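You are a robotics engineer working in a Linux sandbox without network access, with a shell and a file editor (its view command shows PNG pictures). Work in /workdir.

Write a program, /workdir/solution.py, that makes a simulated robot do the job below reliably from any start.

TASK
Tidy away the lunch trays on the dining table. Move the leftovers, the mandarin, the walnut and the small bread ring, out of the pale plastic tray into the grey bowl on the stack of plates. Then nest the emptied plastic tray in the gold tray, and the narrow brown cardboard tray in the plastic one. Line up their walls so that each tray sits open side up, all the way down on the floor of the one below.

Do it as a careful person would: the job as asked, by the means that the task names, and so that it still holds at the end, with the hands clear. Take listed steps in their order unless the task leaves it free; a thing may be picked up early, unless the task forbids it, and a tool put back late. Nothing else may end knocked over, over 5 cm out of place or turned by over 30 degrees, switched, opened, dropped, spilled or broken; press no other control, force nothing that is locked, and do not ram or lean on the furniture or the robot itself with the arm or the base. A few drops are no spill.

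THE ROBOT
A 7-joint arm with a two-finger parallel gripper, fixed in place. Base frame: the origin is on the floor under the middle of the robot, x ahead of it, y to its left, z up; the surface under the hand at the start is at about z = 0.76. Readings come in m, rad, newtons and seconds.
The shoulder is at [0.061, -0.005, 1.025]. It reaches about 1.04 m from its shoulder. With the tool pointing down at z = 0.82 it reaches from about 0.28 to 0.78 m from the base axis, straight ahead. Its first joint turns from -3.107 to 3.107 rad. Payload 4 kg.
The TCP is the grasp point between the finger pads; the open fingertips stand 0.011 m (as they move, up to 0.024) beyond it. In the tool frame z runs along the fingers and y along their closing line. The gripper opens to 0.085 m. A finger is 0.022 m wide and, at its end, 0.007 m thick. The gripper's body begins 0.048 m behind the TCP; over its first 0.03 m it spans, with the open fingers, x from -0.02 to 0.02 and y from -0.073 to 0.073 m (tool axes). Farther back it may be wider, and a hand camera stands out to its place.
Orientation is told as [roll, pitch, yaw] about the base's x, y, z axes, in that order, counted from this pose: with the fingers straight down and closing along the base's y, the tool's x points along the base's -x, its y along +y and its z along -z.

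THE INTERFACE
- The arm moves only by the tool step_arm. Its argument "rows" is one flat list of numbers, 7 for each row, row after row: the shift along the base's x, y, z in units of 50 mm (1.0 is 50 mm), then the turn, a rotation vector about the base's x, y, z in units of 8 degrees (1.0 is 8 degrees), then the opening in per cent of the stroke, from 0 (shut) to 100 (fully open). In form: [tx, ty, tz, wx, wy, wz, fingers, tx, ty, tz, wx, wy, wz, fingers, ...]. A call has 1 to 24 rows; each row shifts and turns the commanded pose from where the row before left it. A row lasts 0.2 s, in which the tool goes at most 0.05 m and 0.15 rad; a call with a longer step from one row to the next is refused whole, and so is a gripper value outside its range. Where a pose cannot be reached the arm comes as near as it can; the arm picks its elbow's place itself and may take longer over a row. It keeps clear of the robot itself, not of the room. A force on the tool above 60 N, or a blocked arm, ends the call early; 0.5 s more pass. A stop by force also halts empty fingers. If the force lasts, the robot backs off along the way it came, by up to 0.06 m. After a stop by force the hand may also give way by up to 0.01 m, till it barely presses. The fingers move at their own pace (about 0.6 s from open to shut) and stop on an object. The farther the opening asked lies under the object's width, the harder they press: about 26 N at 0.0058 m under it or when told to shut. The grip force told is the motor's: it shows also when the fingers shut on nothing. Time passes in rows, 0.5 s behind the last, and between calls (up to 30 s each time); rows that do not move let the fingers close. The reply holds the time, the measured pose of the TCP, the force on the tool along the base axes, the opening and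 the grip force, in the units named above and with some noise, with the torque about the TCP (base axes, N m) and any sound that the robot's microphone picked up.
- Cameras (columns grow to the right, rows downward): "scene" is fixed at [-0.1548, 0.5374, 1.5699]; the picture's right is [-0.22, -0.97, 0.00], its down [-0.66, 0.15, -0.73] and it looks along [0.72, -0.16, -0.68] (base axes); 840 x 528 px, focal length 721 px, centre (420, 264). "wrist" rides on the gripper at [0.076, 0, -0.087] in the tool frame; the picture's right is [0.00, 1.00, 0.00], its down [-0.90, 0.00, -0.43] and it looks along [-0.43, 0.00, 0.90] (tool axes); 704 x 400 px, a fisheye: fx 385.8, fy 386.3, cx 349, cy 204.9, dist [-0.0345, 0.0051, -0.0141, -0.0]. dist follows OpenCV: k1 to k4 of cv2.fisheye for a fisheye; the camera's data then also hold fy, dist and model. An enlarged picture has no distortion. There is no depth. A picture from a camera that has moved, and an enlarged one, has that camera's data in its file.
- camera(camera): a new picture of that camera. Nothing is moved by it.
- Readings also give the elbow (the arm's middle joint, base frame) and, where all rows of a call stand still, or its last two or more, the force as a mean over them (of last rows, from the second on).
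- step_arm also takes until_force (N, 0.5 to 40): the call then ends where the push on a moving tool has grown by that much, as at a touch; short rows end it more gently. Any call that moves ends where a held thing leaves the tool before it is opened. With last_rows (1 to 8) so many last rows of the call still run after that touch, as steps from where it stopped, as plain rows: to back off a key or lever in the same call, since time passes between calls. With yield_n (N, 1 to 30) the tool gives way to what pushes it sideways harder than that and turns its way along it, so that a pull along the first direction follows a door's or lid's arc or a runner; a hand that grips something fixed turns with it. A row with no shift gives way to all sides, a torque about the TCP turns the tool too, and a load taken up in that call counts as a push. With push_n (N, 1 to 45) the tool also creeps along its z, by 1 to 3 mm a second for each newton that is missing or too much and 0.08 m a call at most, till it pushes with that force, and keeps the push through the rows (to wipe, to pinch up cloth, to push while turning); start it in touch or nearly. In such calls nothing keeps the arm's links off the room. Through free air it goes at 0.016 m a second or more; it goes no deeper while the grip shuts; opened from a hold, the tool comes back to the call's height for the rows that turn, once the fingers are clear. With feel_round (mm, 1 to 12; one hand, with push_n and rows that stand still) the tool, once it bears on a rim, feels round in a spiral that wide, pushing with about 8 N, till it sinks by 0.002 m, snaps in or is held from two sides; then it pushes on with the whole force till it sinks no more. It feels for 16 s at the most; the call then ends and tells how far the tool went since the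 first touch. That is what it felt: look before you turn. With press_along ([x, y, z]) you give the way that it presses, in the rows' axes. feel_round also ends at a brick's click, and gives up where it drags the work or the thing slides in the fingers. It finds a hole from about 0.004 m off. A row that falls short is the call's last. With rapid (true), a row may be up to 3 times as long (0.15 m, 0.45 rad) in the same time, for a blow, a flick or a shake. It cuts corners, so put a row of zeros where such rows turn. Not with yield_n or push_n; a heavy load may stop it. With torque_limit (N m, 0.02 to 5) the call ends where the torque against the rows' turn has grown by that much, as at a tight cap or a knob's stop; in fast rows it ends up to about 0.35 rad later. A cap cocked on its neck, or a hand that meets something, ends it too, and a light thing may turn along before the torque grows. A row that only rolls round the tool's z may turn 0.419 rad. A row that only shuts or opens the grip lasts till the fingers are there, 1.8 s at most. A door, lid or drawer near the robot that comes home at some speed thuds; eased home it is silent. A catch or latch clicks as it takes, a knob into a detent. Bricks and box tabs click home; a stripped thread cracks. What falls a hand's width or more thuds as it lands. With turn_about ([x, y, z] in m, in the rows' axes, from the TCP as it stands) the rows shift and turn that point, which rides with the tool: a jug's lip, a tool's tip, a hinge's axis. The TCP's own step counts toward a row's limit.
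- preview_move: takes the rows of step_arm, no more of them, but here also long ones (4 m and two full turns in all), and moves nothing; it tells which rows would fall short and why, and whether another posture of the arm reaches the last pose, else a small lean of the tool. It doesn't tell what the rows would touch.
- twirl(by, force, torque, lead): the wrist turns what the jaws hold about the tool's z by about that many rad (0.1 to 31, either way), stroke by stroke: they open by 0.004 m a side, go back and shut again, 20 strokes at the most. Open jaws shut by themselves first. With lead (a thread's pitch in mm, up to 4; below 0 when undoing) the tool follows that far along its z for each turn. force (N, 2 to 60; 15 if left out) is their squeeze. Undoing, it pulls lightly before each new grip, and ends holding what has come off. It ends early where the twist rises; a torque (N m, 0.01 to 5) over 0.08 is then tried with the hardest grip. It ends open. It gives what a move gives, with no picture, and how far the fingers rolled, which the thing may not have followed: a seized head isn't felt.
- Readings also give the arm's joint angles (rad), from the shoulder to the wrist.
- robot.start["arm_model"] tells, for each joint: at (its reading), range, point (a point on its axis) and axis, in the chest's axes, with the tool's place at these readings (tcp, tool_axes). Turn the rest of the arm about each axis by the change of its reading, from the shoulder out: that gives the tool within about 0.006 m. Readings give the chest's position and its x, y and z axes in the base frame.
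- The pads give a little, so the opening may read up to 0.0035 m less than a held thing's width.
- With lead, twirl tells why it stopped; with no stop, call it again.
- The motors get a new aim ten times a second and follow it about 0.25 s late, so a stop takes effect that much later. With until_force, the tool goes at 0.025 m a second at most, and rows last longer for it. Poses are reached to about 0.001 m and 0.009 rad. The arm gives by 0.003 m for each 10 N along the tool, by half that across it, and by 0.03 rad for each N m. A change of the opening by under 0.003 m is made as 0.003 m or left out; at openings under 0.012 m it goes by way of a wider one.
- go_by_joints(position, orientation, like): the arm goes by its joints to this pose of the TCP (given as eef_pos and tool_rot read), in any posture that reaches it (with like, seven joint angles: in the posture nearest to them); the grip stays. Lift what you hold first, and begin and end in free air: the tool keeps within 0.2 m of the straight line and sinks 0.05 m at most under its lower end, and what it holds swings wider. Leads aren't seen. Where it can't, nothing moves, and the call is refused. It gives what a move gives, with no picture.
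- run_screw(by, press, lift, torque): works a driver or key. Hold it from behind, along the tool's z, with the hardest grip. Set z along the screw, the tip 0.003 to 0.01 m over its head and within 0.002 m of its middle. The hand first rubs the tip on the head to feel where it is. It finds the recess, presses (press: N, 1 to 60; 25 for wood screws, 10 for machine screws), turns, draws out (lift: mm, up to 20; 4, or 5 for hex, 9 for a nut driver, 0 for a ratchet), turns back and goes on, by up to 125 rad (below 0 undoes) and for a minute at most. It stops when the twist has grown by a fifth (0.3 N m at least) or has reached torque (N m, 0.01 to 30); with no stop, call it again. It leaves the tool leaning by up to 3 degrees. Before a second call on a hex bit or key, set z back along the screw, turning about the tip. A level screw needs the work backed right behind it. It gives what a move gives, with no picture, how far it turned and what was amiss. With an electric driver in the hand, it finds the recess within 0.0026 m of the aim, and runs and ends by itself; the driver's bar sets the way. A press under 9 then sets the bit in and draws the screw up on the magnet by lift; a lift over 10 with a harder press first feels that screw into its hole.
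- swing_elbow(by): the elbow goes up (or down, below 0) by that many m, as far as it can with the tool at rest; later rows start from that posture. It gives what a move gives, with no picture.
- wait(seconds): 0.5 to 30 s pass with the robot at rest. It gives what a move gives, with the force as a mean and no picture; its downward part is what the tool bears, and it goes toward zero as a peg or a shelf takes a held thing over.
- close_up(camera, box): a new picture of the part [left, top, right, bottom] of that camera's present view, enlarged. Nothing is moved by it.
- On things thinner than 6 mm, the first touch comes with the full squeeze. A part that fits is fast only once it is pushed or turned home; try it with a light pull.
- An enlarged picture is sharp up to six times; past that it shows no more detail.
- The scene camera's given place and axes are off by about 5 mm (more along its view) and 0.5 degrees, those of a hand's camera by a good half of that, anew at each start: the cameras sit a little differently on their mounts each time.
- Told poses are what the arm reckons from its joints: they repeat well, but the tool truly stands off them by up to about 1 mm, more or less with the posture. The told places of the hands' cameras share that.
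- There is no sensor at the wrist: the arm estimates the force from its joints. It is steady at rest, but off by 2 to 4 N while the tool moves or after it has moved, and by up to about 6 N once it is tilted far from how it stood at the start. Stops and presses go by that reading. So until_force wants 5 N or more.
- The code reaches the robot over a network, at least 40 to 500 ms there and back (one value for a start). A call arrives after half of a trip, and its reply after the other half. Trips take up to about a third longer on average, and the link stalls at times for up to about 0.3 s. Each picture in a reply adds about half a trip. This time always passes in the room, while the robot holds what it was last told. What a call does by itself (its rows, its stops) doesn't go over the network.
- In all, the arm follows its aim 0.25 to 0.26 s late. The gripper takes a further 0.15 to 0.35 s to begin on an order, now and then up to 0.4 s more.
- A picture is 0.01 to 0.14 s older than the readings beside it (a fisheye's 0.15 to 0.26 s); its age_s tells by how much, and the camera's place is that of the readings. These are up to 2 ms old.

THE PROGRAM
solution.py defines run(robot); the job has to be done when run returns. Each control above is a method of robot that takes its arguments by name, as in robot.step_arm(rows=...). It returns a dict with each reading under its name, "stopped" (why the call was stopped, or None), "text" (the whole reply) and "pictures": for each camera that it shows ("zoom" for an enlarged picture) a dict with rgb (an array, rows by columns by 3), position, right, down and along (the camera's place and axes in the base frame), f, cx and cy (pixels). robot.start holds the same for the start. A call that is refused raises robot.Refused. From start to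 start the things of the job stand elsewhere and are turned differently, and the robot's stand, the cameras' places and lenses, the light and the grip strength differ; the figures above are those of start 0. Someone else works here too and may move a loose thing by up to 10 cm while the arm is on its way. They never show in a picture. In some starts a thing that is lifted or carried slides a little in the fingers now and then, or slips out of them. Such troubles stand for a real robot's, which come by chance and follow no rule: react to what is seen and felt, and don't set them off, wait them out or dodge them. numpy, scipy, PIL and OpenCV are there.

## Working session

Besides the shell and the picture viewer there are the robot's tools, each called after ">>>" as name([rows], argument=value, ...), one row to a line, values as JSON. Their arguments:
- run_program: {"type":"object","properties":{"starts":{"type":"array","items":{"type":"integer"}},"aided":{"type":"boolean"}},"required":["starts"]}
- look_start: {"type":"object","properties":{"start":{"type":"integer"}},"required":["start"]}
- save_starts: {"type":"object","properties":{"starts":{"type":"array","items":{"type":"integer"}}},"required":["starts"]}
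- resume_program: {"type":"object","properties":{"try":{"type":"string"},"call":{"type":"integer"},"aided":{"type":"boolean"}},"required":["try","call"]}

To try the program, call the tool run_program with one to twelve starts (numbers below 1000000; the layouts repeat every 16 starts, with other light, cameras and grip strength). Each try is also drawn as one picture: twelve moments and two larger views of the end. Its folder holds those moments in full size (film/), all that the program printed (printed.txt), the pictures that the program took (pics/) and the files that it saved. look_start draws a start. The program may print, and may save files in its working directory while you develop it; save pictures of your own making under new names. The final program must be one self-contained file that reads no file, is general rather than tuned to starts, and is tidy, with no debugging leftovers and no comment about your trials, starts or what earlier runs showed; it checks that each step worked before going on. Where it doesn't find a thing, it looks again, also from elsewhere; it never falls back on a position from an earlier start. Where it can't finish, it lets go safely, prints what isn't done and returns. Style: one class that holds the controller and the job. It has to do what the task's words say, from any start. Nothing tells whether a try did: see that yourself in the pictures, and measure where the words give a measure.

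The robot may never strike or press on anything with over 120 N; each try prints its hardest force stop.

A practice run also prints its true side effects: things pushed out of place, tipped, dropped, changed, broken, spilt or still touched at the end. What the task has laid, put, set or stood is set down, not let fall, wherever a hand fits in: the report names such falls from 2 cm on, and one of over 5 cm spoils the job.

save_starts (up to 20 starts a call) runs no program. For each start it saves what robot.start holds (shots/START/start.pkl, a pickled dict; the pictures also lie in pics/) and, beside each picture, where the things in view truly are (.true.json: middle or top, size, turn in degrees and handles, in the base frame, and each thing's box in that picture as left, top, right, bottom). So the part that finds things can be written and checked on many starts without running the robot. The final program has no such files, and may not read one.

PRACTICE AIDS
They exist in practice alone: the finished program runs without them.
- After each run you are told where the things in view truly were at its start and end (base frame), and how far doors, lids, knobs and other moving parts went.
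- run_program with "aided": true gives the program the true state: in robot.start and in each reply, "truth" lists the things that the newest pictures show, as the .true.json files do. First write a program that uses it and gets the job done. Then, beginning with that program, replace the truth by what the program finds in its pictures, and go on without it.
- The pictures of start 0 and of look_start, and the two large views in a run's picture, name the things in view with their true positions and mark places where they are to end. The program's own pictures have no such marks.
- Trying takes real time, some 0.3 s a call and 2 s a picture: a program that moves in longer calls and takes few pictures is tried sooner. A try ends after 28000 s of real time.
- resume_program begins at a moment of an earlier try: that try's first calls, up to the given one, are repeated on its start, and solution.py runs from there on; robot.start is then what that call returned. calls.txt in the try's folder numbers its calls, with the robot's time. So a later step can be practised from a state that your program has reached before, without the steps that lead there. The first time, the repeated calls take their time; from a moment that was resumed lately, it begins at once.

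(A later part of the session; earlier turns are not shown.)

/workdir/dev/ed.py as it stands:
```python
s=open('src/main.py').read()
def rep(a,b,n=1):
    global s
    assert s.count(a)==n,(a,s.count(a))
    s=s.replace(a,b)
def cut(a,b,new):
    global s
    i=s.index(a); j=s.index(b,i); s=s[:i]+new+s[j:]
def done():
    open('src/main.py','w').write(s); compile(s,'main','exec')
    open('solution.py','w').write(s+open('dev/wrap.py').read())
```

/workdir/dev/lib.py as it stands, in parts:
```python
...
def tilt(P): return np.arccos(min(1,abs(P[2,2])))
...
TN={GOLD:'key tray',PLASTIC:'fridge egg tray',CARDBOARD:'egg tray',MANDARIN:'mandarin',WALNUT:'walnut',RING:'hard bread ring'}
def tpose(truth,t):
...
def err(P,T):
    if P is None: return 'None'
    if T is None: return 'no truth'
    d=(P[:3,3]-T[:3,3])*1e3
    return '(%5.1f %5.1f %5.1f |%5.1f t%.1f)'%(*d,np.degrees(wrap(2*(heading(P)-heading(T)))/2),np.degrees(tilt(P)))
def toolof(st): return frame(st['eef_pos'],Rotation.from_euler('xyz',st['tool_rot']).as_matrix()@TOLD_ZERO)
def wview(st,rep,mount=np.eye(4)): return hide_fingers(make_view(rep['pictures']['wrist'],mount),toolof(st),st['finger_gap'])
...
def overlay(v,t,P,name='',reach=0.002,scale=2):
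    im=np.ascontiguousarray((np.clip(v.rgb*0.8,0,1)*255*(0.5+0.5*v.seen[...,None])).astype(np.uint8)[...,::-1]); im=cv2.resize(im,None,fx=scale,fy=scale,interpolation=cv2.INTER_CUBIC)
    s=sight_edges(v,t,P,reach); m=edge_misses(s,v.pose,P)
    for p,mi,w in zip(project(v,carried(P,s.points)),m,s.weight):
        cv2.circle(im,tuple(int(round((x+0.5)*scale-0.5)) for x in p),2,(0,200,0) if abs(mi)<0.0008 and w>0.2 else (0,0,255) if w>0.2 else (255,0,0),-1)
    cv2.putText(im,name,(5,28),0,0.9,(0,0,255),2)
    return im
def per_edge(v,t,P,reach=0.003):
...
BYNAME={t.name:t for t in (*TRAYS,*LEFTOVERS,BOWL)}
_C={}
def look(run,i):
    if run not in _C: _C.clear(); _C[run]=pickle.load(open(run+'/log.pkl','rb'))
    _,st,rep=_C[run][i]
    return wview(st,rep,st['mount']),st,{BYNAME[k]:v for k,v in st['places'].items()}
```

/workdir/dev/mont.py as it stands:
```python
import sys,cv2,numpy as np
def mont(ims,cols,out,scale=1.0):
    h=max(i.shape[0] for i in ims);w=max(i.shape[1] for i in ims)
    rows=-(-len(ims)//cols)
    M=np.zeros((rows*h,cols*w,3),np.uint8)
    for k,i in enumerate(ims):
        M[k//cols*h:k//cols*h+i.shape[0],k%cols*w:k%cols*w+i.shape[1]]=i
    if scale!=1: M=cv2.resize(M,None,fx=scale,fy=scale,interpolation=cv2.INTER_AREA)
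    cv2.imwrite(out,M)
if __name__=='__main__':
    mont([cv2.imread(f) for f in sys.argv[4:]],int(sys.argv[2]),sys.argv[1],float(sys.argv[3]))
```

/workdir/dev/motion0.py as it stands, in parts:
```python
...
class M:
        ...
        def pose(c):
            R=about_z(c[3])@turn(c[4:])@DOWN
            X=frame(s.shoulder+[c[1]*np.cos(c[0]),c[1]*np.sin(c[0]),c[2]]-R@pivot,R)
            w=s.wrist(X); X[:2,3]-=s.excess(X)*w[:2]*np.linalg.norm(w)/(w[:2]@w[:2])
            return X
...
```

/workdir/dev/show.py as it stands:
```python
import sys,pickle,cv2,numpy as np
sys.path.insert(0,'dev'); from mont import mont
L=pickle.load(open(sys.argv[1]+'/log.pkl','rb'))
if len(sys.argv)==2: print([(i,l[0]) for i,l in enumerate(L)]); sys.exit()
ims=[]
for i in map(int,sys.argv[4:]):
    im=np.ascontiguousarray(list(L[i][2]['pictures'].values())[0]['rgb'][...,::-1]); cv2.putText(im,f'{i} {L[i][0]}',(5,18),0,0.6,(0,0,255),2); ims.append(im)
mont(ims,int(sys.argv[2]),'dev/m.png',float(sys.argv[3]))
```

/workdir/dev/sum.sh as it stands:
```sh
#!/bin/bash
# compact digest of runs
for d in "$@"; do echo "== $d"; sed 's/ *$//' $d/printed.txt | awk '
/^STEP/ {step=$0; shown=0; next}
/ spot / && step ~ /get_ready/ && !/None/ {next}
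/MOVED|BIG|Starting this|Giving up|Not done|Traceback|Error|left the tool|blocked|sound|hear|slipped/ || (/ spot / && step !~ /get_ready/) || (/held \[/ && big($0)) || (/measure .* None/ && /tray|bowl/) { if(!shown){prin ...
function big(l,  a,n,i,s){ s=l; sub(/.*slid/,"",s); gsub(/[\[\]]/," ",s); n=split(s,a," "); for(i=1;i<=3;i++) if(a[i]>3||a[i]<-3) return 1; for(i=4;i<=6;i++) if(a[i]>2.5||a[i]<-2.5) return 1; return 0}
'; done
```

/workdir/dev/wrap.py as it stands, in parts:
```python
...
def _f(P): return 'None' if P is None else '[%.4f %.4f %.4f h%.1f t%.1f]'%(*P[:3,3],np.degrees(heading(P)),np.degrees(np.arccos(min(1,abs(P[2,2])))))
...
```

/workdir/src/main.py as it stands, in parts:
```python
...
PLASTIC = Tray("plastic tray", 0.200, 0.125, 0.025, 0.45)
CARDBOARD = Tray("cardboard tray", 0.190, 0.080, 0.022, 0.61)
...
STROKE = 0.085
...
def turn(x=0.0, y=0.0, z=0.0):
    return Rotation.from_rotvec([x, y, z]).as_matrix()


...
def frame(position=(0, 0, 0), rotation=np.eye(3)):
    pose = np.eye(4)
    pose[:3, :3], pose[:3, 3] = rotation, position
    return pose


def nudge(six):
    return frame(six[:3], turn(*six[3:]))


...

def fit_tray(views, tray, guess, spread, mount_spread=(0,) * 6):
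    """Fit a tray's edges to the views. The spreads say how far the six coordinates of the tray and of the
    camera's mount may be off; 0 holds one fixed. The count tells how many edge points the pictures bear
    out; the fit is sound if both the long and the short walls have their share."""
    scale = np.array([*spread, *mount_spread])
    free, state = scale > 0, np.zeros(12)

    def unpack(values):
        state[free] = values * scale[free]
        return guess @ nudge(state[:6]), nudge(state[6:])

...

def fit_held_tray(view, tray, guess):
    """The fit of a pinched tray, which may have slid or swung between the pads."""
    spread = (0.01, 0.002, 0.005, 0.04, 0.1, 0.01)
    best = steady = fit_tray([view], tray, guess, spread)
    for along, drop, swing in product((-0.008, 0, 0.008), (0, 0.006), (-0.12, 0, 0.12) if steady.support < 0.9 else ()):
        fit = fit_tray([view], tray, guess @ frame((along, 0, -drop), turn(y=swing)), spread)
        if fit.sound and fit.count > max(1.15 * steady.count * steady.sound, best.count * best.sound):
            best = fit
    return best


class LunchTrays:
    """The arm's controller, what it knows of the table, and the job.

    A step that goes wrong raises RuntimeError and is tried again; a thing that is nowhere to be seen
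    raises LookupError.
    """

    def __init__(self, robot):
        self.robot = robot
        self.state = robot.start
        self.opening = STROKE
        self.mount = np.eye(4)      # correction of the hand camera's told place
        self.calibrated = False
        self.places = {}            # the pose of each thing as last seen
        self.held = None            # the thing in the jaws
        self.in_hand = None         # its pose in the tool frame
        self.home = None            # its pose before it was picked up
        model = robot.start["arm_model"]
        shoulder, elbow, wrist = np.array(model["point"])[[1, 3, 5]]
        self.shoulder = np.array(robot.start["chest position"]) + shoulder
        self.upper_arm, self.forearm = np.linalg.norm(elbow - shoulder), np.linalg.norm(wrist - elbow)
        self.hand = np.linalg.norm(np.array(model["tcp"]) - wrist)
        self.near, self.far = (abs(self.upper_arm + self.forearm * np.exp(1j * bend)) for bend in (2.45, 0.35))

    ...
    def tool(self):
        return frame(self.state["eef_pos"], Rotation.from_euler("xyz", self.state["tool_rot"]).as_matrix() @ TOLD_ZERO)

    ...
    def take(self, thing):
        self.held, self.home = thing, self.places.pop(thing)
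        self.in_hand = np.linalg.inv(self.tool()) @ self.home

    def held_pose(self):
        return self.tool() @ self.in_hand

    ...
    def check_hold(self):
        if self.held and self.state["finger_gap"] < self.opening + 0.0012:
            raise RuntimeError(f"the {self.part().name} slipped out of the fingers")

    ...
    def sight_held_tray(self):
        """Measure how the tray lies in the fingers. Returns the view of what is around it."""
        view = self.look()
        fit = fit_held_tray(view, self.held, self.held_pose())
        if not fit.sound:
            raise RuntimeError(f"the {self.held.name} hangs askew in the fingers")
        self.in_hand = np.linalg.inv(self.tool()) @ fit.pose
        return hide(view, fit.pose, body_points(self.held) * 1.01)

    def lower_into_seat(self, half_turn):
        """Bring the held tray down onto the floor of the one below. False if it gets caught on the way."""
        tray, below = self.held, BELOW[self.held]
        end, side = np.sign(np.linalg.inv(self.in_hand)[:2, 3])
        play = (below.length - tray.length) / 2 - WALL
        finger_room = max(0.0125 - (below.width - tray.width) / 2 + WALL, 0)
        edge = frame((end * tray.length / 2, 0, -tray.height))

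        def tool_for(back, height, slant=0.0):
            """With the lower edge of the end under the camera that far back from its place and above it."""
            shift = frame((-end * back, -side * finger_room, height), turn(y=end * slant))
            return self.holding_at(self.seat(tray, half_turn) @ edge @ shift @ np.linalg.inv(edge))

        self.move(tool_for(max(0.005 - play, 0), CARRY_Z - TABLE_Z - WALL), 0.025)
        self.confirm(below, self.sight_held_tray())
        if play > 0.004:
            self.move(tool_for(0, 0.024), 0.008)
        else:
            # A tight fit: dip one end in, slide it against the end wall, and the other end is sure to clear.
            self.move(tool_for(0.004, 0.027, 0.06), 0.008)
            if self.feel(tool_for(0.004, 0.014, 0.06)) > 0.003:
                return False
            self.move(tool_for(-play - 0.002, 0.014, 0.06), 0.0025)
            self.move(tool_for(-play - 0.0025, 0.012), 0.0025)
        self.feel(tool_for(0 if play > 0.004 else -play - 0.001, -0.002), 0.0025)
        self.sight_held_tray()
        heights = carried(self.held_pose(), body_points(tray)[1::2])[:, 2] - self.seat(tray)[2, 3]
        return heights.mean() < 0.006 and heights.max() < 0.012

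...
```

```bash
cd /workdir; cat > dev/t6.py <<'E'
exec(open('dev/lib.py').read())
import glob,re
ims=[]
for run,i in (('runs/018_start30',20),('runs/018_start30',21),('runs/018_start30',24),('runs/018_start15',None),('runs/017_start2',22),('runs/017_start7',21)):
    if i is None: i=20
    v,st,pl=look(run,i); tr=_C[run][i][2]['truth']; T=tpose(tr,PLASTIC); P=toolof(st)@st['in_hand']
    f=fit_held_tray(v,PLASTIC,P); print(run,i,err(f.pose,T),f.support,f.count,[o.get('tilt') for o in tr if o['name']=='fridge egg tray'])
    for e in per_edge(v,PLASTIC,f.pose): print('    ',e[0],e[1],e[2],'%.2f %.2f %.2f'%e[3:])
    ims.append(overlay(v,PLASTIC,f.pose,scale=1))
mont(ims,2,'dev/m.png')
E
python3 dev/t6.py 2>&1 | head -24
```

```text
runs/018_start30 20 ( -1.2  -0.1   1.2 |  0.4 t2.2) 0.5 60 [2, None]
     [-0.  -1.   0.3 -0.3] 23 10 0.25 0.55 1.30
     [-0.  -1.   3.7 -0.3] 23 23 -0.00 0.16 1.26
     [ 0.   1.   0.3 -0.3] 7 7 -0.25 1.19 0.00
     [ 0.   1.   3.7 -0.3] 7 3 0.25 0.12 -0.03
     [  1.    0.    0.3 -21. ] 20 6 1.00 0.00 -0.08
     [ 1.   0.   3.7 -0.3] 20 20 0.00 0.51 -0.13
runs/018_start30 21 ( -1.2   1.1   3.9 | -0.3 t1.0) 0.746031746031746 87 [1, None]
     [-0.  -1.   0.3 -0.3] 24 8 -0.25 0.17 1.36
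     [-0.  -1.   3.7 -0.3] 23 23 0.00 0.31 1.32
     [  0.    1.    0.3 -21. ] 9 9 -0.00 0.08 -0.01
     [ 0.   1.   3.7 -0.3] 7 7 -0.00 0.12 -0.05
     [  1.    0.    0.3 -21. ] 20 20 0.25 0.05 -0.06
     [ 1.   0.   3.7 -0.3] 20 20 -0.25 0.20 -0.11
runs/018_start30 24 ( -1.1   0.4   4.3 | -0.3 t0.1) 0.7258064516129032 85 [2, None]
     [-0.  -1.   0.3 -0.3] 24 7 -0.25 0.11 1.39
     [-0.  -1.   3.7 -0.3] 23 23 0.00 0.34 1.35
     [  0.    1.    0.3 -21. ] 9 9 0.00 0.00 -0.03
     [ 0.   1.   3.7 -0.3] 7 7 0.00 0.00 -0.07
     [  1.    0.    0.3 -21. ] 20 20 0.25 0.08 -0.06
     [ 1.   0.   3.7 -0.3] 20 20 -0.25 0.19 -0.11
runs/018_start15 20 ( -2.3   2.1  -1.2 |  0.1 t0.1) 0.55 62 [0, None]
     [-0.  -1.   0.3 -0.3] 6 0 nan nan 0.02
     [-0.  -1.   3.7 -0.3] 6 6 -0.00 0.09 -0.01
```

View /workdir/dev/m.png

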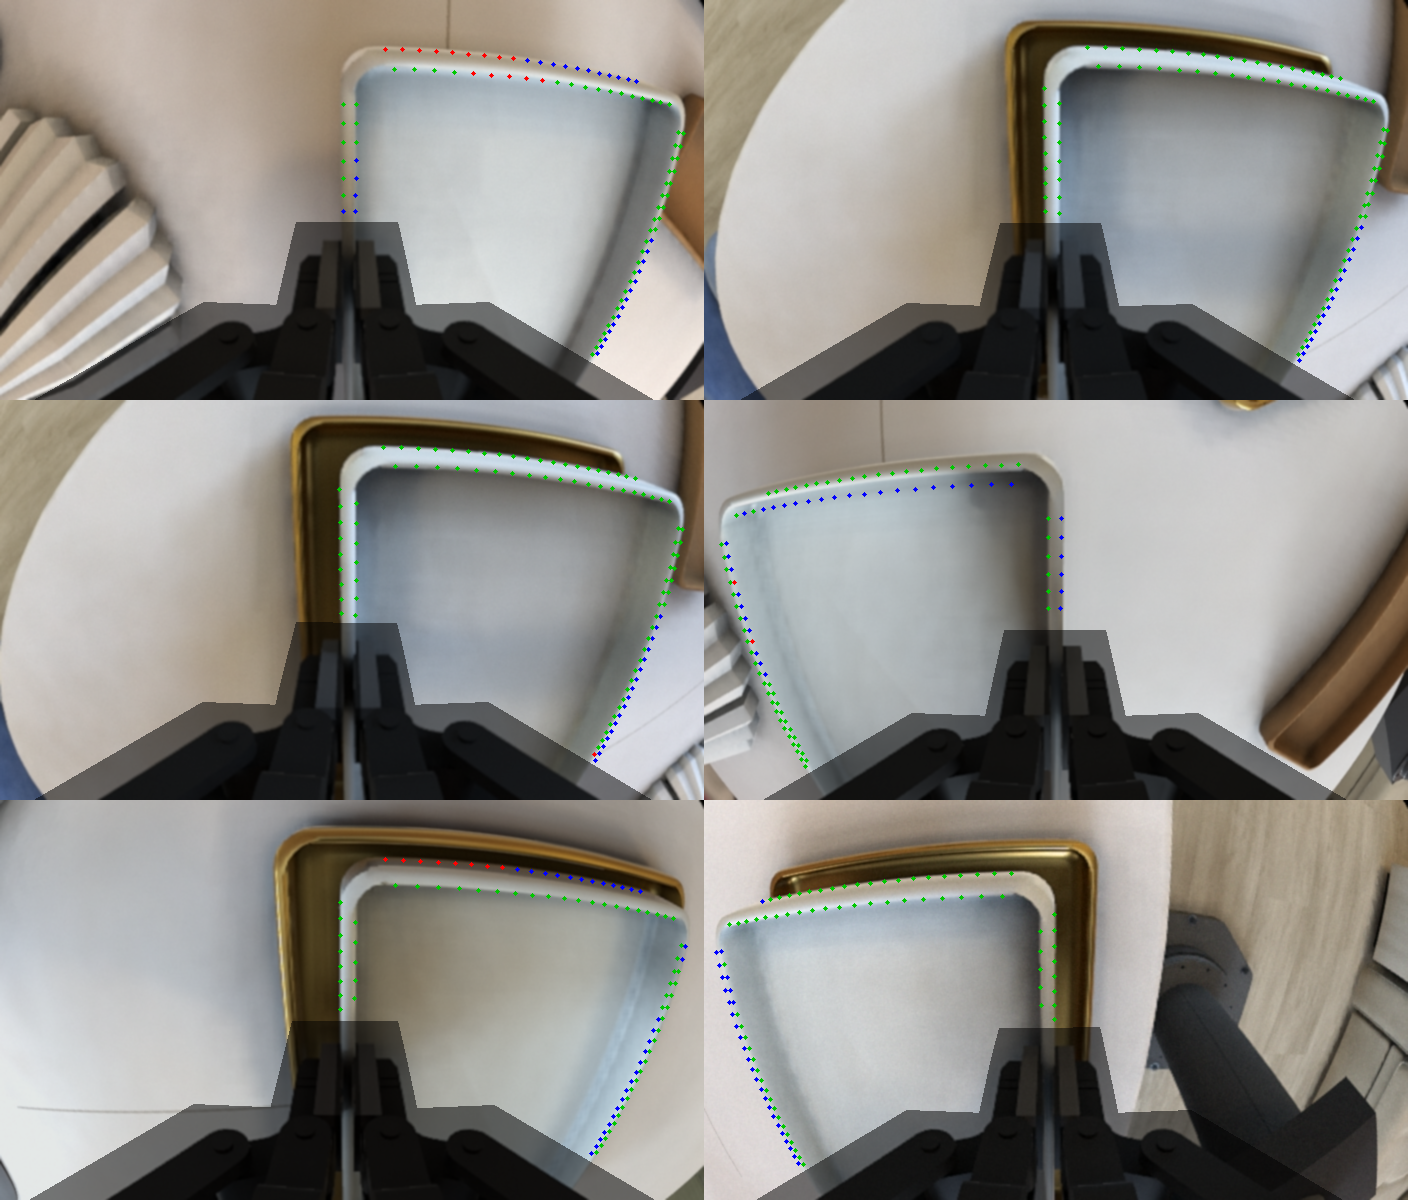

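```bash
cd /workdir; python3 - <<'E'
exec(open('dev/ed.py').read())
rep("def fit_tray(views, tray, guess, spread, mount_spread=(0,) * 6):","def fit_tray(views, tray, guess, spread, mount_spread=(0,) * 6, pivot=np.zeros(3)):")
rep("return guess @ nudge(state[:6]), nudge(state[6:])","return guess @ frame(pivot) @ nudge(state[:6]) @ frame(-pivot), nudge(state[6:])")
done()
E
cat > dev/t7.py <<'E'
exec(open('dev/lib.py').read())
import glob,re
from multiprocessing import Pool
def fh(view,tray,guess,pivot,spread):
    best = steady = fit_tray([view], tray, guess, spread,pivot=pivot)
    for along, drop, swing in product((-0.008, 0, 0.008), (0, 0.006), (-0.12, 0, 0.12) if steady.support < 0.9 else ()):
        fit = fit_tray([view], tray, guess @ frame(pivot+(along, 0, -drop), turn(y=swing))@frame(-pivot), spread,pivot=pivot)
        if fit.sound and fit.count > max(1.15 * steady.count * steady.sound, best.count * best.sound): best = fit
    return best
V={'A':(0,(0.01,0.002,0.005,0.04,0.1,0.01)),'B':(1,(0.004,0.0015,0.002,0.015,0.06,0.008)),'C':(1,(0.003,0.001,0.0012,0.01,0.05,0.006)),'D':(1,(0.003,0.0015,0.002,0.006,0.05,0.006))}
def job(run):
    out=[]; L=pickle.load(open(run+'/log.pkl','rb')); first=None
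    for i,(n,st,rep) in enumerate(L):
        if n!='look' or not (st['held'] or '').endswith('tray'): first=None; continue
        if first is None: first=st['in_hand']
        v=wview(st,rep,st['mount']); t=BYNAME[st['held']]; T=tpose(rep['truth'],t); tl=[o.get('tilt') for o in rep['truth'] if o['name']==TN[t]][0]
        piv=np.linalg.inv(first)[:3,3]*(1,1,0)-(0,0,0.007); r={}
        for k,(p,sp) in V.items():
            f=fh(v,t,toolof(st)@first,piv*p,sp); r[k]=[*(f.pose[:3,3]-T[:3,3])*1e3,np.degrees(tilt(f.pose))-tl,f.sound]
        out.append((t.name,run[5:],i,r))
    return out
if __name__=='__main__':
    with Pool(2) as p: R=sum(p.map(job,sorted(glob.glob('runs/01[78]_*'))),[])
    for t in (PLASTIC,CARDBOARD):
        for k in V:
            r=[x for x in R if x[0]==t.name]; a=np.array([x[3][k] for x in r],float)
            w=np.argsort(-np.linalg.norm(a[:,:3],axis=1))[:3]
            print(t.name,k,len(a),'rms',np.sqrt((a[:,:4]**2).mean(0)),'max',np.abs(a[:,:4]).max(0),'unsound',int((a[:,4]==0).sum()),[(r[j][1],r[j][2]) for j in w])
E
time OMP_NUM_THREADS=1 python3 dev/t7.py
```

```text
plastic tray A 54 rms [1.   1.06 1.69 0.75] max [3.35 2.48 3.9  1.69] unsound 0 [('018_start30', 27), ('018_start30', 21), ('018_start30', 23)]
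plastic tray B 54 rms [0.97 1.04 1.19 0.48] max [3.39 2.42 2.4  1.43] unsound 0 [('018_start15', 21), ('018_start15', 20), ('018_start30', 27)]
plastic tray C 54 rms [1.41 1.21 1.22 0.52] max [7.66 4.93 2.49 1.88] unsound 0 [('017_start2', 22), ('018_start15', 20), ('018_start15', 21)]
plastic tray D 54 rms [1.41 1.24 1.22 0.59] max [7.71 4.95 2.39 1.28] unsound 0 [('017_start2', 22), ('018_start15', 20), ('018_start15', 21)]
cardboard tray A 51 rms [1.67 1.03 0.68 0.3 ] max [11.15  4.59  1.49  0.77] unsound 0 [('017_start4', 30), ('018_start21', 29), ('018_start17', 30)]
cardboard tray B 51 rms [1.64 1.02 0.62 0.27] max [10.99  4.57  1.24  0.78] unsound 0 [('017_start4', 30), ('018_start21', 29), ('018_start17', 30)]
cardboard tray C 51 rms [1.64 1.02 0.63 0.27] max [10.97  4.65  1.22  0.66] unsound 0 [('017_start4', 30), ('018_start21', 29), ('018_start17', 30)]
cardboard tray D 51 rms [1.65 1.03 0.59 0.26] max [11.01  4.62  1.32  0.69] unsound 0 [('017_start4', 30), ('018_start21', 29), ('018_start17', 30)]
real	1m46.815s
user	3m4.944s
sys	0m0.391s
```

```bash
cd /workdir; python3 - <<'E'
exec(open('dev/ed.py').read())
cut("def fit_held_tray(","class LunchTrays",'''def fit_held_tray(view, tray, tool, taken):
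    """The fit of a pinched tray, which may have slid or swung between the pads since it was taken."""
    guess, pads = tool @ taken, np.array([*np.linalg.inv(taken)[:2, 3], -0.007])
    spread = (0.004, 0.0015, 0.002, 0.015, 0.06, 0.008)
    best = steady = fit_tray([view], tray, guess, spread, pivot=pads)
    slides = product((-0.008, 0, 0.008), (0, 0.006), (-0.12, 0, 0.12)) if steady.support < 0.9 else ()
    for along, drop, swing in slides:
        start = guess @ frame(pads + (along, 0, -drop), turn(y=swing)) @ frame(-pads)
        fit = fit_tray([view], tray, start, spread, pivot=pads)
        if fit.sound and fit.count > max(1.3 * steady.count * steady.sound, best.count * best.sound):
            best = fit
    return best


''')
rep("fit = fit_held_tray(view, self.held, self.held_pose())","fit = fit_held_tray(view, self.held, self.tool(), self.taken)")
rep("self.in_hand = np.linalg.inv(self.tool()) @ self.home","self.in_hand = self.taken = np.linalg.inv(self.tool()) @ self.home")
rep('''        self.home = None  ''','''        self.taken = None           # that pose as it was at first
        self.home = None  ''')
rep("heights.mean() < 0.006","heights.mean() < 0.007")
done()
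E
cat > dev/fault.py <<'E'

# ======== fault injection (dev only)
_Dev=Dev
class Dev(_Dev):
    def __init__(s,robot):
        super().__init__(robot); s.rng=np.random.default_rng(int(robot.start['pictures']['scene']['rgb'].sum())%100000); s.todo={t:FAULTS for t in VICTIMS}
    def follow(s,path,**o):
        if s.held and len(path)>=10 and not o and s.todo.get(s.held,0)>0:
            s.todo[s.held]-=1; k=max(1,int(len(path)*s.rng.uniform(*SPAN)))
            super().follow(path[:k]); print('   FAULT drop',s.held.name,'at %d/%d'%(k,len(path)),_f(s.held_pose()))
            g=100*s.opening/STROKE; wide=min(100,100*(s.state['finger_gap']+0.014)/STROKE)
            s.robot.step_arm(rows=[0,0,0,0,0,0,wide]); s.state=s.robot.step_arm(rows=[0,0,0,0,0,0,g]); s.check_hold()
            return super().follow(path[k:])
        return super().follow(path,**o)
E
sed -i 's#^/MOVED|BIG|#/FAULT|MOVED|BIG|#' dev/sum.sh
(cat src/main.py dev/wrap.py; echo "FAULTS=1; VICTIMS=(*LEFTOVERS,PLASTIC,CARDBOARD); SPAN=(0.1,1.0)"; cat dev/fault.py) > solution.py
```

```text
(no output)
```

>>> run_program(starts=[32,35,38,41], aided=true)

```text
start 32: the program ran to its end; ended at 367 s after 207 calls; force stops 0; side effects: none; picture: runs/019_start32/film.png
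truly, at the start (base frame, m): mandarin middle [0.58, 0.44, 0.785], turned -135.0 degrees; laid bowl top [0.373, 0.643, 0.778], turned -135.0 degrees; walnut middle [0.633, 0.323, 0.777], turned -135.0 degrees; hard bread ring middle [0.608, 0.382, 0.769], turned -135.0 degrees; fridge egg tray middle [0.608, 0.382, 0.772], turned -135.0 degrees; key tray top [0.747, 0.187, 0.764], turned -55.0 degrees; egg tray middle [0.378, 0.219, 0.771], turned -111.0 degrees; fridge egg tray top [0.608, 0.382, 0.764], turned -135.0 degrees
truly, at the end (base frame, m): mandarin middle [0.397, 0.664, 0.801], turned 18.0 degrees; laid bowl top [0.372, 0.643, 0.778], turned -135.0 degrees; walnut middle [0.342, 0.633, 0.791], turned -151.0 degrees; hard bread ring middle [0.383, 0.616, 0.787], turned -98.0 degrees; fridge egg tray middle [0.747, 0.191, 0.777], turned -145.0 degrees; key tray top [0.747, 0.187, 0.764], turned -55.0 degrees; egg tray middle [0.748, 0.19, 0.779], turned -55.0 degrees; fridge egg tray top [0.747, 0.191, 0.768], turned -145.0 degrees; key tray middle [0.747, 0.187, 0.77], turned -55.0 degrees; pleated napkin middle [0.788, 0.513, 0.829], turned -82.0 degrees; pleated napkin middle [0.741, 0.524, 0.829], turned -127.0 degrees; pleated napkin middle [0.829, 0.537, 0.829], turned -37.0 degrees; reed diffuser middle [0.913, 0.502, 0.885], turned -135.0 degrees; pleated napkin middle [0.718, 0.566, 0.829], turned -172.0 degrees; napkin stand middle [0.779, 0.574, 0.857], turned -127.0 degrees; pleated napkin middle [0.84, 0.583, 0.829], turned 8.0 degrees

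start 35: the program ran to its end; ended at 361 s after 223 calls; force stops 0; side effects: none; picture: runs/019_start35/film.png
truly, at the start (base frame, m): mandarin middle [0.509, 0.44, 0.785], turned -135.0 degrees; walnut middle [0.562, 0.323, 0.777], turned -135.0 degrees; hard bread ring middle [0.537, 0.382, 0.769], turned -135.0 degrees; fridge egg tray middle [0.537, 0.382, 0.772], turned -135.0 degrees; key tray top [0.589, 0.098, 0.764], turned 44.0 degrees; egg tray middle [0.39, 0.239, 0.771], turned 3.0 degrees; fridge egg tray top [0.537, 0.382, 0.764], turned -135.0 degrees
truly, at the end (base frame, m): fridge egg tray middle [0.594, 0.099, 0.777], turned 135.0 degrees; key tray top [0.589, 0.098, 0.764], turned 44.0 degrees; egg tray middle [0.594, 0.098, 0.779], turned 45.0 degrees; fridge egg tray top [0.594, 0.099, 0.768], turned 135.0 degrees; key tray middle [0.589, 0.098, 0.77], turned 44.0 degrees; pleated napkin middle [0.717, 0.513, 0.829], turned -82.0 degrees; pleated napkin middle [0.671, 0.524, 0.829], turned -127.0 degrees

start 38: the program ran to its end; ended at 596 s after 354 calls; force stops 0; side effects: none; picture: runs/019_start38/film.png
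truly, at the start (base frame, m): mandarin middle [0.621, -0.099, 0.785], turned 180.0 degrees; laid bowl top [0.618, 0.191, 0.778], turned -180.0 degrees; walnut middle [0.576, -0.219, 0.777], turned 180.0 degrees; hard bread ring middle [0.6, -0.16, 0.769], turned -180.0 degrees; fridge egg tray middle [0.6, -0.16, 0.772], turned -180.0 degrees; key tray top [0.432, -0.41, 0.764], turned -114.0 degrees; egg tray middle [0.307, -0.084, 0.771], turned 74.0 degrees; fridge egg tray top [0.6, -0.16, 0.764], turned -180.0 degrees
truly, at the end (base frame, m): mandarin middle [0.646, 0.193, 0.799], turned 91.0 degrees; laid bowl top [0.623, 0.192, 0.778], turned 179.0 degrees; walnut middle [0.603, 0.206, 0.791], turned -17.0 degrees; hard bread ring middle [0.607, 0.06, 0.783], turned 176.0 degrees; fridge egg tray middle [0.437, -0.409, 0.776], turned 156.0 degrees; key tray top [0.432, -0.41, 0.764], turned -114.0 degrees; egg tray middle [0.437, -0.41, 0.779], turned 66.0 degrees; fridge egg tray top [0.437, -0.409, 0.768], turned 156.0 degrees; key tray middle [0.432, -0.41, 0.77], turned -114.0 degrees

start 41: the program ran to its end; ended at 725 s after 429 calls; force stops 0; side effects: none; picture: runs/019_start41/film.png
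truly, at the start (base frame, m): mandarin middle [0.509, 0.44, 0.785], turned -135.0 degrees; laid bowl top [0.302, 0.643, 0.778], turned -135.0 degrees; walnut middle [0.562, 0.323, 0.777], turned -135.0 degrees; hard bread ring middle [0.537, 0.382, 0.769], turned -135.0 degrees; fridge egg tray middle [0.537, 0.382, 0.772], turned -135.0 degrees; key tray top [0.689, 0.182, 0.764], turned -39.0 degrees; egg tray middle [0.39, 0.225, 0.771], turned -123.0 degrees; fridge egg tray top [0.537, 0.382, 0.764], turned -135.0 degrees
truly, at the end (base frame, m): mandarin middle [0.302, 0.685, 0.799], turned 42.0 degrees; laid bowl top [0.301, 0.674, 0.778], turned -160.0 degrees; walnut middle [0.338, 0.576, 0.781], turned 161.0 degrees; hard bread ring middle [0.318, 0.64, 0.789], turned -162.0 degrees; fridge egg tray middle [0.704, 0.195, 0.777], turned -127.0 degrees; key tray top [0.696, 0.19, 0.764], turned -37.0 degrees; egg tray middle [0.676, 0.193, 0.791], turned 143.0 degrees; fridge egg tray top [0.704, 0.195, 0.768], turned -127.0 degrees; key tray middle [0.696, 0.19, 0.77], turned -37.0 degrees; pleated napkin middle [0.717, 0.513, 0.829], turned -82.0 degrees; pleated napkin middle [0.671, 0.524, 0.829], turned -127.0 degrees; reed diffuser middle [0.842, 0.502, 0.885], turned -135.0 degrees; pleated napkin middle [0.758, 0.537, 0.829], turned -37.0 degrees; pleated napkin middle [0.647, 0.566, 0.829], turned -172.0 degrees
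```

```bash
cd /workdir; dev/sum.sh runs/019_start32 runs/019_start35 | cut -c1-170; dev/sum.sh runs/019_start38 | cut -c1-170
```

```text
== runs/019_start32
STEP clear_leftover mandarin t=23.5
   FAULT drop mandarin at 25/28 [0.3946 0.6546 0.8760 h81.0 t8.8]
Starting this step again: the mandarin slipped out of the fingers.
STEP clear_leftover walnut t=60.9
   FAULT drop walnut at 11/27 [0.5297 0.4367 0.8184 h13.8 t0.1]
Starting this step again: the walnut slipped out of the fingers.
STEP clear_leftover bread ring t=120.8
   FAULT drop bread ring at 2/21 [0.5967 0.3939 0.8103 h87.1 t0.1]
Starting this step again: the bread ring slipped out of the fingers.
   mv t=165.4 n6 [0.5969 0.3951 0.8290 h-105.1 t0.3] e [ 0.4 -0.4  0.3] tw -2.47 q3 0.19 q7 -2.39 F [0.5, -0.1, 1.6] ask 42.1 gap 42.4/0.0 stopped in row 6: the held thin
Starting this step again: the bread ring slipped out of the fingers.
STEP nest plastic tray t=199.6
   mv t=223.2 n5 [0.6238 0.2638 0.8397 h-49.0 t0.1] e [-0.4  0.6  0.4] tw -1.29 q3 0.02 q7 -1.28 F [-1.0, 0.0, 2.4] ask 0.0 gap 0.0/18.8 stopped in row 5: the held thing 
Starting this step again: the plastic tray slipped out of the fingers.
STEP nest cardboard tray t=263.4
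   MOVED cardboard tray [0.3780 0.2190 0.7820 h-111.0 t0.0] -> [0.4570 0.2190 0.7820 h-110.0 t0.0]
Starting this step again: the cardboard tray is not where it was.
   FAULT drop cardboard tray at 7/18 [0.5564 0.2088 0.8282 h86.8 t0.2]
Starting this step again: the cardboard tray slipped out of the fingers.
== runs/019_start35
STEP clear_leftover mandarin t=23.8
   FAULT drop mandarin at 3/29 [0.4978 0.4557 0.8263 h-65.9 t0.1]
Starting this step again: the mandarin slipped out of the fingers.
   MOVED bread ring [0.5370 0.3820 0.7690 h-135.0 t0.0] -> [0.5440 0.3740 0.7690 h-138.0 t0.0]
STEP clear_leftover walnut t=87.6
   FAULT drop walnut at 9/27 [0.4895 0.4071 0.8179 h-164.3 t0.4]
Starting this step again: the walnut slipped out of the fingers.
STEP clear_leftover bread ring t=148.7
   mv t=169.5 n21 [0.3189 0.6099 0.8789 h115.3 t0.0] e [ 38.9 -40.4  -0.1] tw 0.99 q3 0.01 q7 1.00 F [-0.2, 1.1, -2.1] ask 42.1 gap 41.6/0.0 stopped in row 17: the held t
Starting this step again: the bread ring slipped out of the fingers.
   measure bread ring [0.3714 0.5546 0.7822 h-55.0 t0.0] err(-3.6 6.6 -8.8 |0.0) BIG
   confirm bread ring [0.3714 0.5546 0.7822 h-55.0 t0.0] err(-3.6 6.6 -8.8 |0.0) BIG
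STEP nest plastic tray t=208.4
   mv t=230.2 n7 [0.5140 0.3199 0.8400 h-44.7 t0.0] e [ 0.5 -0.2  0.1] tw -1.40 q3 0.05 q7 -1.36 F [0.8, -0.7, -0.1] ask 0.0 gap 0.0/16.1 stopped in row 7: the held thing
Starting this step again: the plastic tray slipped out of the fingers.
   FAULT drop plastic tray at 13/17 [0.5827 0.1408 0.8306 h-121.2 t0.0]
Starting this step again: the plastic tray slipped out of the fingers.
STEP nest cardboard tray t=285.2
   FAULT drop cardboard tray at 10/14 [0.5484 0.1236 0.8294 h34.9 t0.0]
Starting this step again: the cardboard tray slipped out of the fingers.
== runs/019_start38
STEP clear_leftover mandarin t=24.5
   FAULT drop mandarin at 11/19 [0.6349 0.0859 0.8759 h15.1 t0.3]
Starting this step again: the mandarin slipped out of the fingers.
   measure mandarin [0.6265 0.0786 0.7991 h0.0 t0.0] err(3.5 -15.4 -7.9 |0.0) BIG
   confirm mandarin [0.6265 0.0786 0.7991 h0.0 t0.0] err(3.5 -15.4 -7.9 |0.0) BIG
   MOVED bowl [0.6180 0.1930 0.8380 h-180.0 t0.0] -> [0.6190 0.2000 0.8380 h-176.0 t0.0]
STEP clear_leftover walnut t=89.5
   FAULT drop walnut at 4/27 [0.5803 -0.1823 0.8183 h-34.5 t0.1]
Starting this step again: the walnut slipped out of the fingers.
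   MOVED bread ring [0.6000 -0.1600 0.7690 h180.0 t0.0] -> [0.6120 -0.1520 0.7690 h-174.0 t0.0]
STEP clear_leftover bread ring t=147.2
   FAULT drop bread ring at 12/21 [0.6052 0.0463 0.8398 h-114.6 t0.6]
Starting this step again: the bread ring slipped out of the fingers.
   measure bread ring [0.6093 0.0579 0.7695 h0.0 t0.0] err(-1.7 -9.1 -11.5 |0.0) BIG
   measure bread ring [0.6179 0.0592 0.7695 h-5.0 t0.0] err(6.9 -7.8 -11.5 |0.0) BIG
   confirm bread ring [0.6179 0.0592 0.7695 h-5.0 t0.0] err(6.9 -7.8 -11.5 |0.0) BIG
Starting this step again: the bread ring is not where it was.
   measure bread ring [0.6162 0.0591 0.7695 h-5.0 t0.0] err(5.2 -7.9 -11.5 |0.0) BIG
   measure bread ring [0.6180 0.0592 0.7695 h-5.0 t0.0] err(7.0 -7.8 -11.5 |0.0) BIG
   confirm bread ring [0.6180 0.0592 0.7695 h-5.0 t0.0] err(7.0 -7.8 -11.5 |0.0) BIG
   measure bread ring [0.6153 0.0592 0.7695 h175.0 t0.0] err(5.3 -6.8 -11.5 |0.0) BIG
   confirm bread ring [0.6153 0.0592 0.7695 h175.0 t0.0] err(5.3 -6.8 -11.5 |0.0) BIG
   measure bread ring [0.6137 0.0514 0.7695 h-10.0 t0.0] err(4.7 -10.6 -12.5 |0.0) BIG
   confirm bread ring [0.6137 0.0514 0.7695 h-10.0 t0.0] err(4.7 -10.6 -12.5 |0.0) BIG
Starting this step again: the fingers met something on their way down.
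   measure bread ring [0.6092 0.0527 0.7695 h-5.0 t0.0] err(0.2 -9.3 -12.5 |0.0) BIG
   measure bread ring [0.6105 0.0495 0.7695 h0.0 t0.0] err(1.5 -12.5 -12.5 |0.0) BIG
   confirm bread ring [0.6105 0.0495 0.7695 h0.0 t0.0] err(1.5 -12.5 -12.5 |0.0) BIG
Starting this step again: the fingers met something on their way down.
   measure bread ring [0.6097 0.0530 0.7695 h0.0 t0.0] err(0.7 -9.0 -12.5 |0.0) BIG
   measure bread ring [0.6096 0.0507 0.7695 h-5.0 t0.0] err(0.6 -11.3 -12.5 |0.0) BIG
   confirm bread ring [0.6096 0.0507 0.7695 h-5.0 t0.0] err(0.6 -11.3 -12.5 |0.0) BIG
Starting this step again: the fingers met something on their way down.
   measure bread ring [0.6096 0.0533 0.7695 h-5.0 t0.0] err(0.6 -8.7 -12.5 |0.0) BIG
   measure bread ring [0.6095 0.0502 0.7695 h0.0 t0.0] err(0.5 -11.8 -12.5 |0.0) BIG
   confirm bread ring [0.6095 0.0502 0.7695 h0.0 t0.0] err(0.5 -11.8 -12.5 |0.0) BIG
Starting this step again: the fingers met something on their way down.
STEP nest plastic tray t=277.5
   FAULT drop plastic tray at 10/17 [0.4967 -0.3190 0.8300 h-105.3 t0.1]
Starting this step again: the plastic tray slipped out of the fingers.
STEP nest cardboard tray t=334.5
   FAULT drop cardboard tray at 11/22 [0.3710 -0.2498 0.8280 h64.7 t0.3]
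Starting this step again: the cardboard tray slipped out of the fingers.
STEP clear_leftover bread ring t=401.6
Starting this step again: the bread ring is not where it was.
Starting this step again: the bread ring is not where it was.
Starting this step again: the bread ring is not where it was.
   spot bread ring None
   spot bread ring None
   spot bread ring None
   spot bread ring None
   spot bread ring None
   spot bread ring None
   spot bread ring None
   spot bread ring None
   spot bread ring None
   spot bread ring None
   spot bread ring None
Giving up on this step: the bread ring is nowhere to be seen.
STEP nest cardboard tray t=591.2
Not done: the bread ring is not in the bowl.
```

```bash
cd /workdir; dev/sum.sh runs/019_start41 | cut -c1-170
```

```text
== runs/019_start41
STEP clear_leftover mandarin t=19.2
   FAULT drop mandarin at 22/30 [0.3469 0.6197 0.8751 h84.3 t2.6]
Starting this step again: the mandarin slipped out of the fingers.
STEP clear_leftover walnut t=53.0
   FAULT drop walnut at 18/25 [0.3395 0.5587 0.8667 h43.1 t0.3]
Starting this step again: the walnut slipped out of the fingers.
   spot walnut None
   spot walnut None
   spot walnut None
   spot walnut [0.3501 0.5706 0.7815 h15.0 t0.0] err(2.1 -1.4 0.5 |1.0)
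   measure walnut [0.3605 0.5725 0.7967 h-5.0 t0.0] err(12.5 0.5 15.7 |-19.0) BIG
   confirm walnut [0.3605 0.5725 0.7967 h-5.0 t0.0] err(12.5 0.5 15.7 |-19.0) BIG
Starting this step again: the fingers met something on their way down.
   MOVED mandarin [0.2910 0.6680 0.8000 h13.0 t0.0] -> [0.3040 0.6840 0.7990 h46.0 t0.0]
   MOVED bowl [0.3020 0.6430 0.8380 h-135.0 t0.0] -> [0.3030 0.6730 0.8380 h-156.0 t0.0]
   measure walnut [0.3534 0.5684 0.7965 h15.0 t0.0] err(5.4 -4.6 15.5 |9.0) BIG
   measure walnut [0.3540 0.5673 0.7970 h20.0 t0.0] err(6.0 -5.7 16.0 |14.0) BIG
   confirm walnut [0.3540 0.5673 0.7970 h20.0 t0.0] err(6.0 -5.7 16.0 |14.0) BIG
Starting this step again: the fingers found no hold on the walnut.
   measure walnut [0.3515 0.5681 0.7963 h10.0 t0.0] err(5.5 -4.9 15.3 |8.0) BIG
   measure walnut [0.3529 0.5671 0.7968 h10.0 t0.0] err(6.9 -5.9 15.8 |8.0) BIG
   confirm walnut [0.3529 0.5671 0.7968 h10.0 t0.0] err(6.9 -5.9 15.8 |8.0) BIG
Starting this step again: the fingers found no hold on the walnut.
   measure walnut [0.3496 0.5678 0.7960 h-175.0 t0.0] err(6.6 -5.2 15.0 |10.0) BIG
   measure walnut [0.3497 0.5669 0.7962 h5.0 t0.0] err(6.7 -6.1 15.2 |10.0) BIG
   confirm walnut [0.3497 0.5669 0.7962 h5.0 t0.0] err(6.7 -6.1 15.2 |10.0) BIG
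Starting this step again: the fingers found no hold on the walnut.
   measure walnut [0.3471 0.5663 0.7960 h5.0 t0.0] err(6.1 -5.7 15.0 |10.0) BIG
   confirm walnut [0.3471 0.5663 0.7960 h5.0 t0.0] err(6.1 -5.7 15.0 |10.0) BIG
Starting this step again: the fingers found no hold on the walnut.
STEP clear_leftover bread ring t=223.9
   FAULT drop bread ring at 7/21 [0.4781 0.4447 0.8100 h90.9 t0.2]
Starting this step again: the bread ring slipped out of the fingers.
   MOVED bread ring [0.4850 0.4410 0.7800 h-130.0 t0.0] -> [0.5050 0.4220 0.7700 h-137.0 t0.0]
   measure bread ring [0.4901 0.4374 0.7690 h-85.0 t0.0] err(-14.9 15.4 -1.0 |0.0) BIG
Starting this step again: the bread ring is not where it was.
   MOVED bread ring [0.5050 0.4220 0.7700 h-137.0 t0.0] -> [0.5350 0.3920 0.7700 h-135.0 t0.0]
   measure bowl None
Starting this step again: the bowl is not where it was.
   measure bowl None
Starting this step again: the bowl is not where it was.
   measure bowl None
Starting this step again: the bowl is not where it was.
   mv t=377.5 n21 [0.3119 0.6189 0.8775 h-65.3 t0.0] e [ 169.8 -172.4  -49.3] tw -2.47 q3 0.33 q7 -2.28 F [1.4, -0.5, 0.9] ask 42.1 gap 41.8/0.1 stopped in row 7: the hel
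Starting this step again: the bread ring slipped out of the fingers.
STEP clear_leftover walnut t=381.5
   mv t=401.7 n10 [0.3489 0.5624 0.8897 h-70.2 t0.3] e [ -2.2  -0.9 -60.3] tw -2.33 q3 0.24 q7 -2.20 F [0.7, -0.4, 1.1] ask 22.0 gap 20.8/0.0 stopped in row 4: the held t
Starting this step again: the walnut slipped out of the fingers.
Starting this step again: the fingers found no hold on the walnut.
Starting this step again: the fingers found no hold on the walnut.
Starting this step again: the fingers found no hold on the walnut.
   measure walnut [0.3441 0.5725 0.7910 h10.0 t0.0] err(6.1 -3.5 10.0 |29.0) BIG
   confirm walnut [0.3441 0.5725 0.7910 h10.0 t0.0] err(6.1 -3.5 10.0 |29.0) BIG
Starting this step again: the fingers found no hold on the walnut.
Starting this step again: the fingers found no hold on the walnut.
STEP nest plastic tray t=537.7
   FAULT drop plastic tray at 13/16 [0.6747 0.2064 0.8290 h-40.0 t0.2]
Starting this step again: the plastic tray slipped out of the fingers.
STEP nest cardboard tray t=604.1
   mv t=622.0 n7 [0.4340 0.2230 0.8375 h56.8 t0.3] e [ 0.7 -0.1 -5.3] tw 0.44 q3 0.04 q7 0.48 F [-0.6, -0.9, 1.1] ask 0.0 gap 0.0/32.5 stopped in row 6: the held thing le
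Starting this step again: the cardboard tray slipped out of the fingers.
   FAULT drop cardboard tray at 10/18 [0.5653 0.2017 0.8284 h-1.3 t0.0]
   mv t=647.7 n8 [0.6846 0.1419 0.8423 h-39.2 t0.2] e [ 0.6 -0.7 -0.4] tw -0.91 q3 0.46 q7 -0.69 F [1.1, -0.4, 1.5] ask 0.0 gap 0.0/33.4 stopped in row 8: the held thing 
Starting this step again: the cardboard tray slipped out of the fingers.
   MOVED plastic tray [0.6930 0.1850 0.7890 h-39.0 t0.0] -> [0.6990 0.1850 0.7895 h-39.0 t0.0]
Starting this step again: the fingers missed the wall of the cardboard tray.
Starting this step again: the fingers missed the wall of the cardboard tray.
Starting this step again: the fingers missed the wall of the cardboard tray.
Starting this step again: the fingers missed the wall of the cardboard tray.
Not done: the walnut is not in the bowl; the cardboard tray is not nested in the plastic tray.
```

```bash
cd /workdir; grep -n "look\|FAULT\|Starting" runs/019_start41/printed.txt | grep -A2 -B1 "FAULT\|Starting" | grep -v "^--" | awk -F: '{print $2 $3}' | cut -c1-50 | tr -s ' ' | tr '\n' ';' | sed 's/Starting this step again//g' | cut -c1-2600; echo; grep -n "look\|FAULT\|Starting" runs/019_start38/printed.txt | grep -A3 "FAULT" | grep -v "^--" | awk -F: '{print $2 $3}' | cut -c1-50 | tr -s ' ' | tr '\n' ';' | sed 's/Starting this step again//g'
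```

```text
 look 6; FAULT drop mandarin at 22/30 [0.3469 0.6197 0.8; the mandarin slipped out ; look 7; look 8; look 9; FAULT drop walnut at 18/25 [0.3395 0.5587 0.866; the walnut slipped out of; look 10; look 11; look 23; the fingers met something; look 24; look 25; look 26; the fingers found no hold; look 27; look 28; look 29; the fingers found no hold; look 30; look 31; look 32; the fingers found no hold; look 33; look 34; look 35; the fingers found no hold; look 36; look 37; FAULT drop bread ring at 7/21 [0.4781 0.4447 0.; the bread ring slipped ou; look 38; look 39; the bread ring is not whe; look 40; look 41; look 42; the bowl is not where it ; look 43; look 44; look 45; the bowl is not where it ; look 46; look 47; look 48; the bowl is not where it ; look 49; look 50; the bread ring slipped ou; look 51; look 52; look 54; the walnut slipped out of; look 55; look 56; look 57; the fingers found no hold; look 58; look 59; look 60; the fingers found no hold; look 61; look 62; look 63; the fingers found no hold; look 64; look 65; look 66; the fingers found no hold; look 67; look 68; look 69; the fingers found no hold; look 70; look 71; look 77; FAULT drop plastic tray at 13/16 [0.6747 0.2064; the plastic tray slipped ; look 78; look 79; look 88; the cardboard tray slippe; look 89; look 90; look 92; FAULT drop cardboard tray at 10/18 [0.5653 0.20; the cardboard tray slippe; look 93; look 94; look 95; the fingers missed the wa; look 96; look 97; look 98; the fingers missed the wa; look 99; look 100; look 101; the fingers missed the wa; look 102; look 103; look 104; the fingers missed the wa;

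 FAULT drop mandarin at 11/19 [0.6349 0.0859 0.8; the mandarin slipped out ; look 7; look 8; FAULT drop walnut at 4/27 [0.5803 -0.1823 0.818; the walnut slipped out of; look 14; look 15; FAULT drop bread ring at 12/21 [0.6052 0.0463 0; the bread ring slipped ou; look 20; look 21; FAULT drop plastic tray at 10/17 [0.4967 -0.319; the plastic tray slipped ; look 42; look 43; FAULT drop cardboard tray at 11/22 [0.3710 -0.2; the cardboard tray slippe; look 54; look 55;
```

```bash
cd /workdir; python3 dev/show.py runs/019_start41 3 0.66 12 13 22 23 42 43 94 95 104; cp dev/m.png dev/m1.png; python3 dev/show.py runs/019_start38 3 0.66 9 10 22 23 24 25
```

```text
(no output)
```

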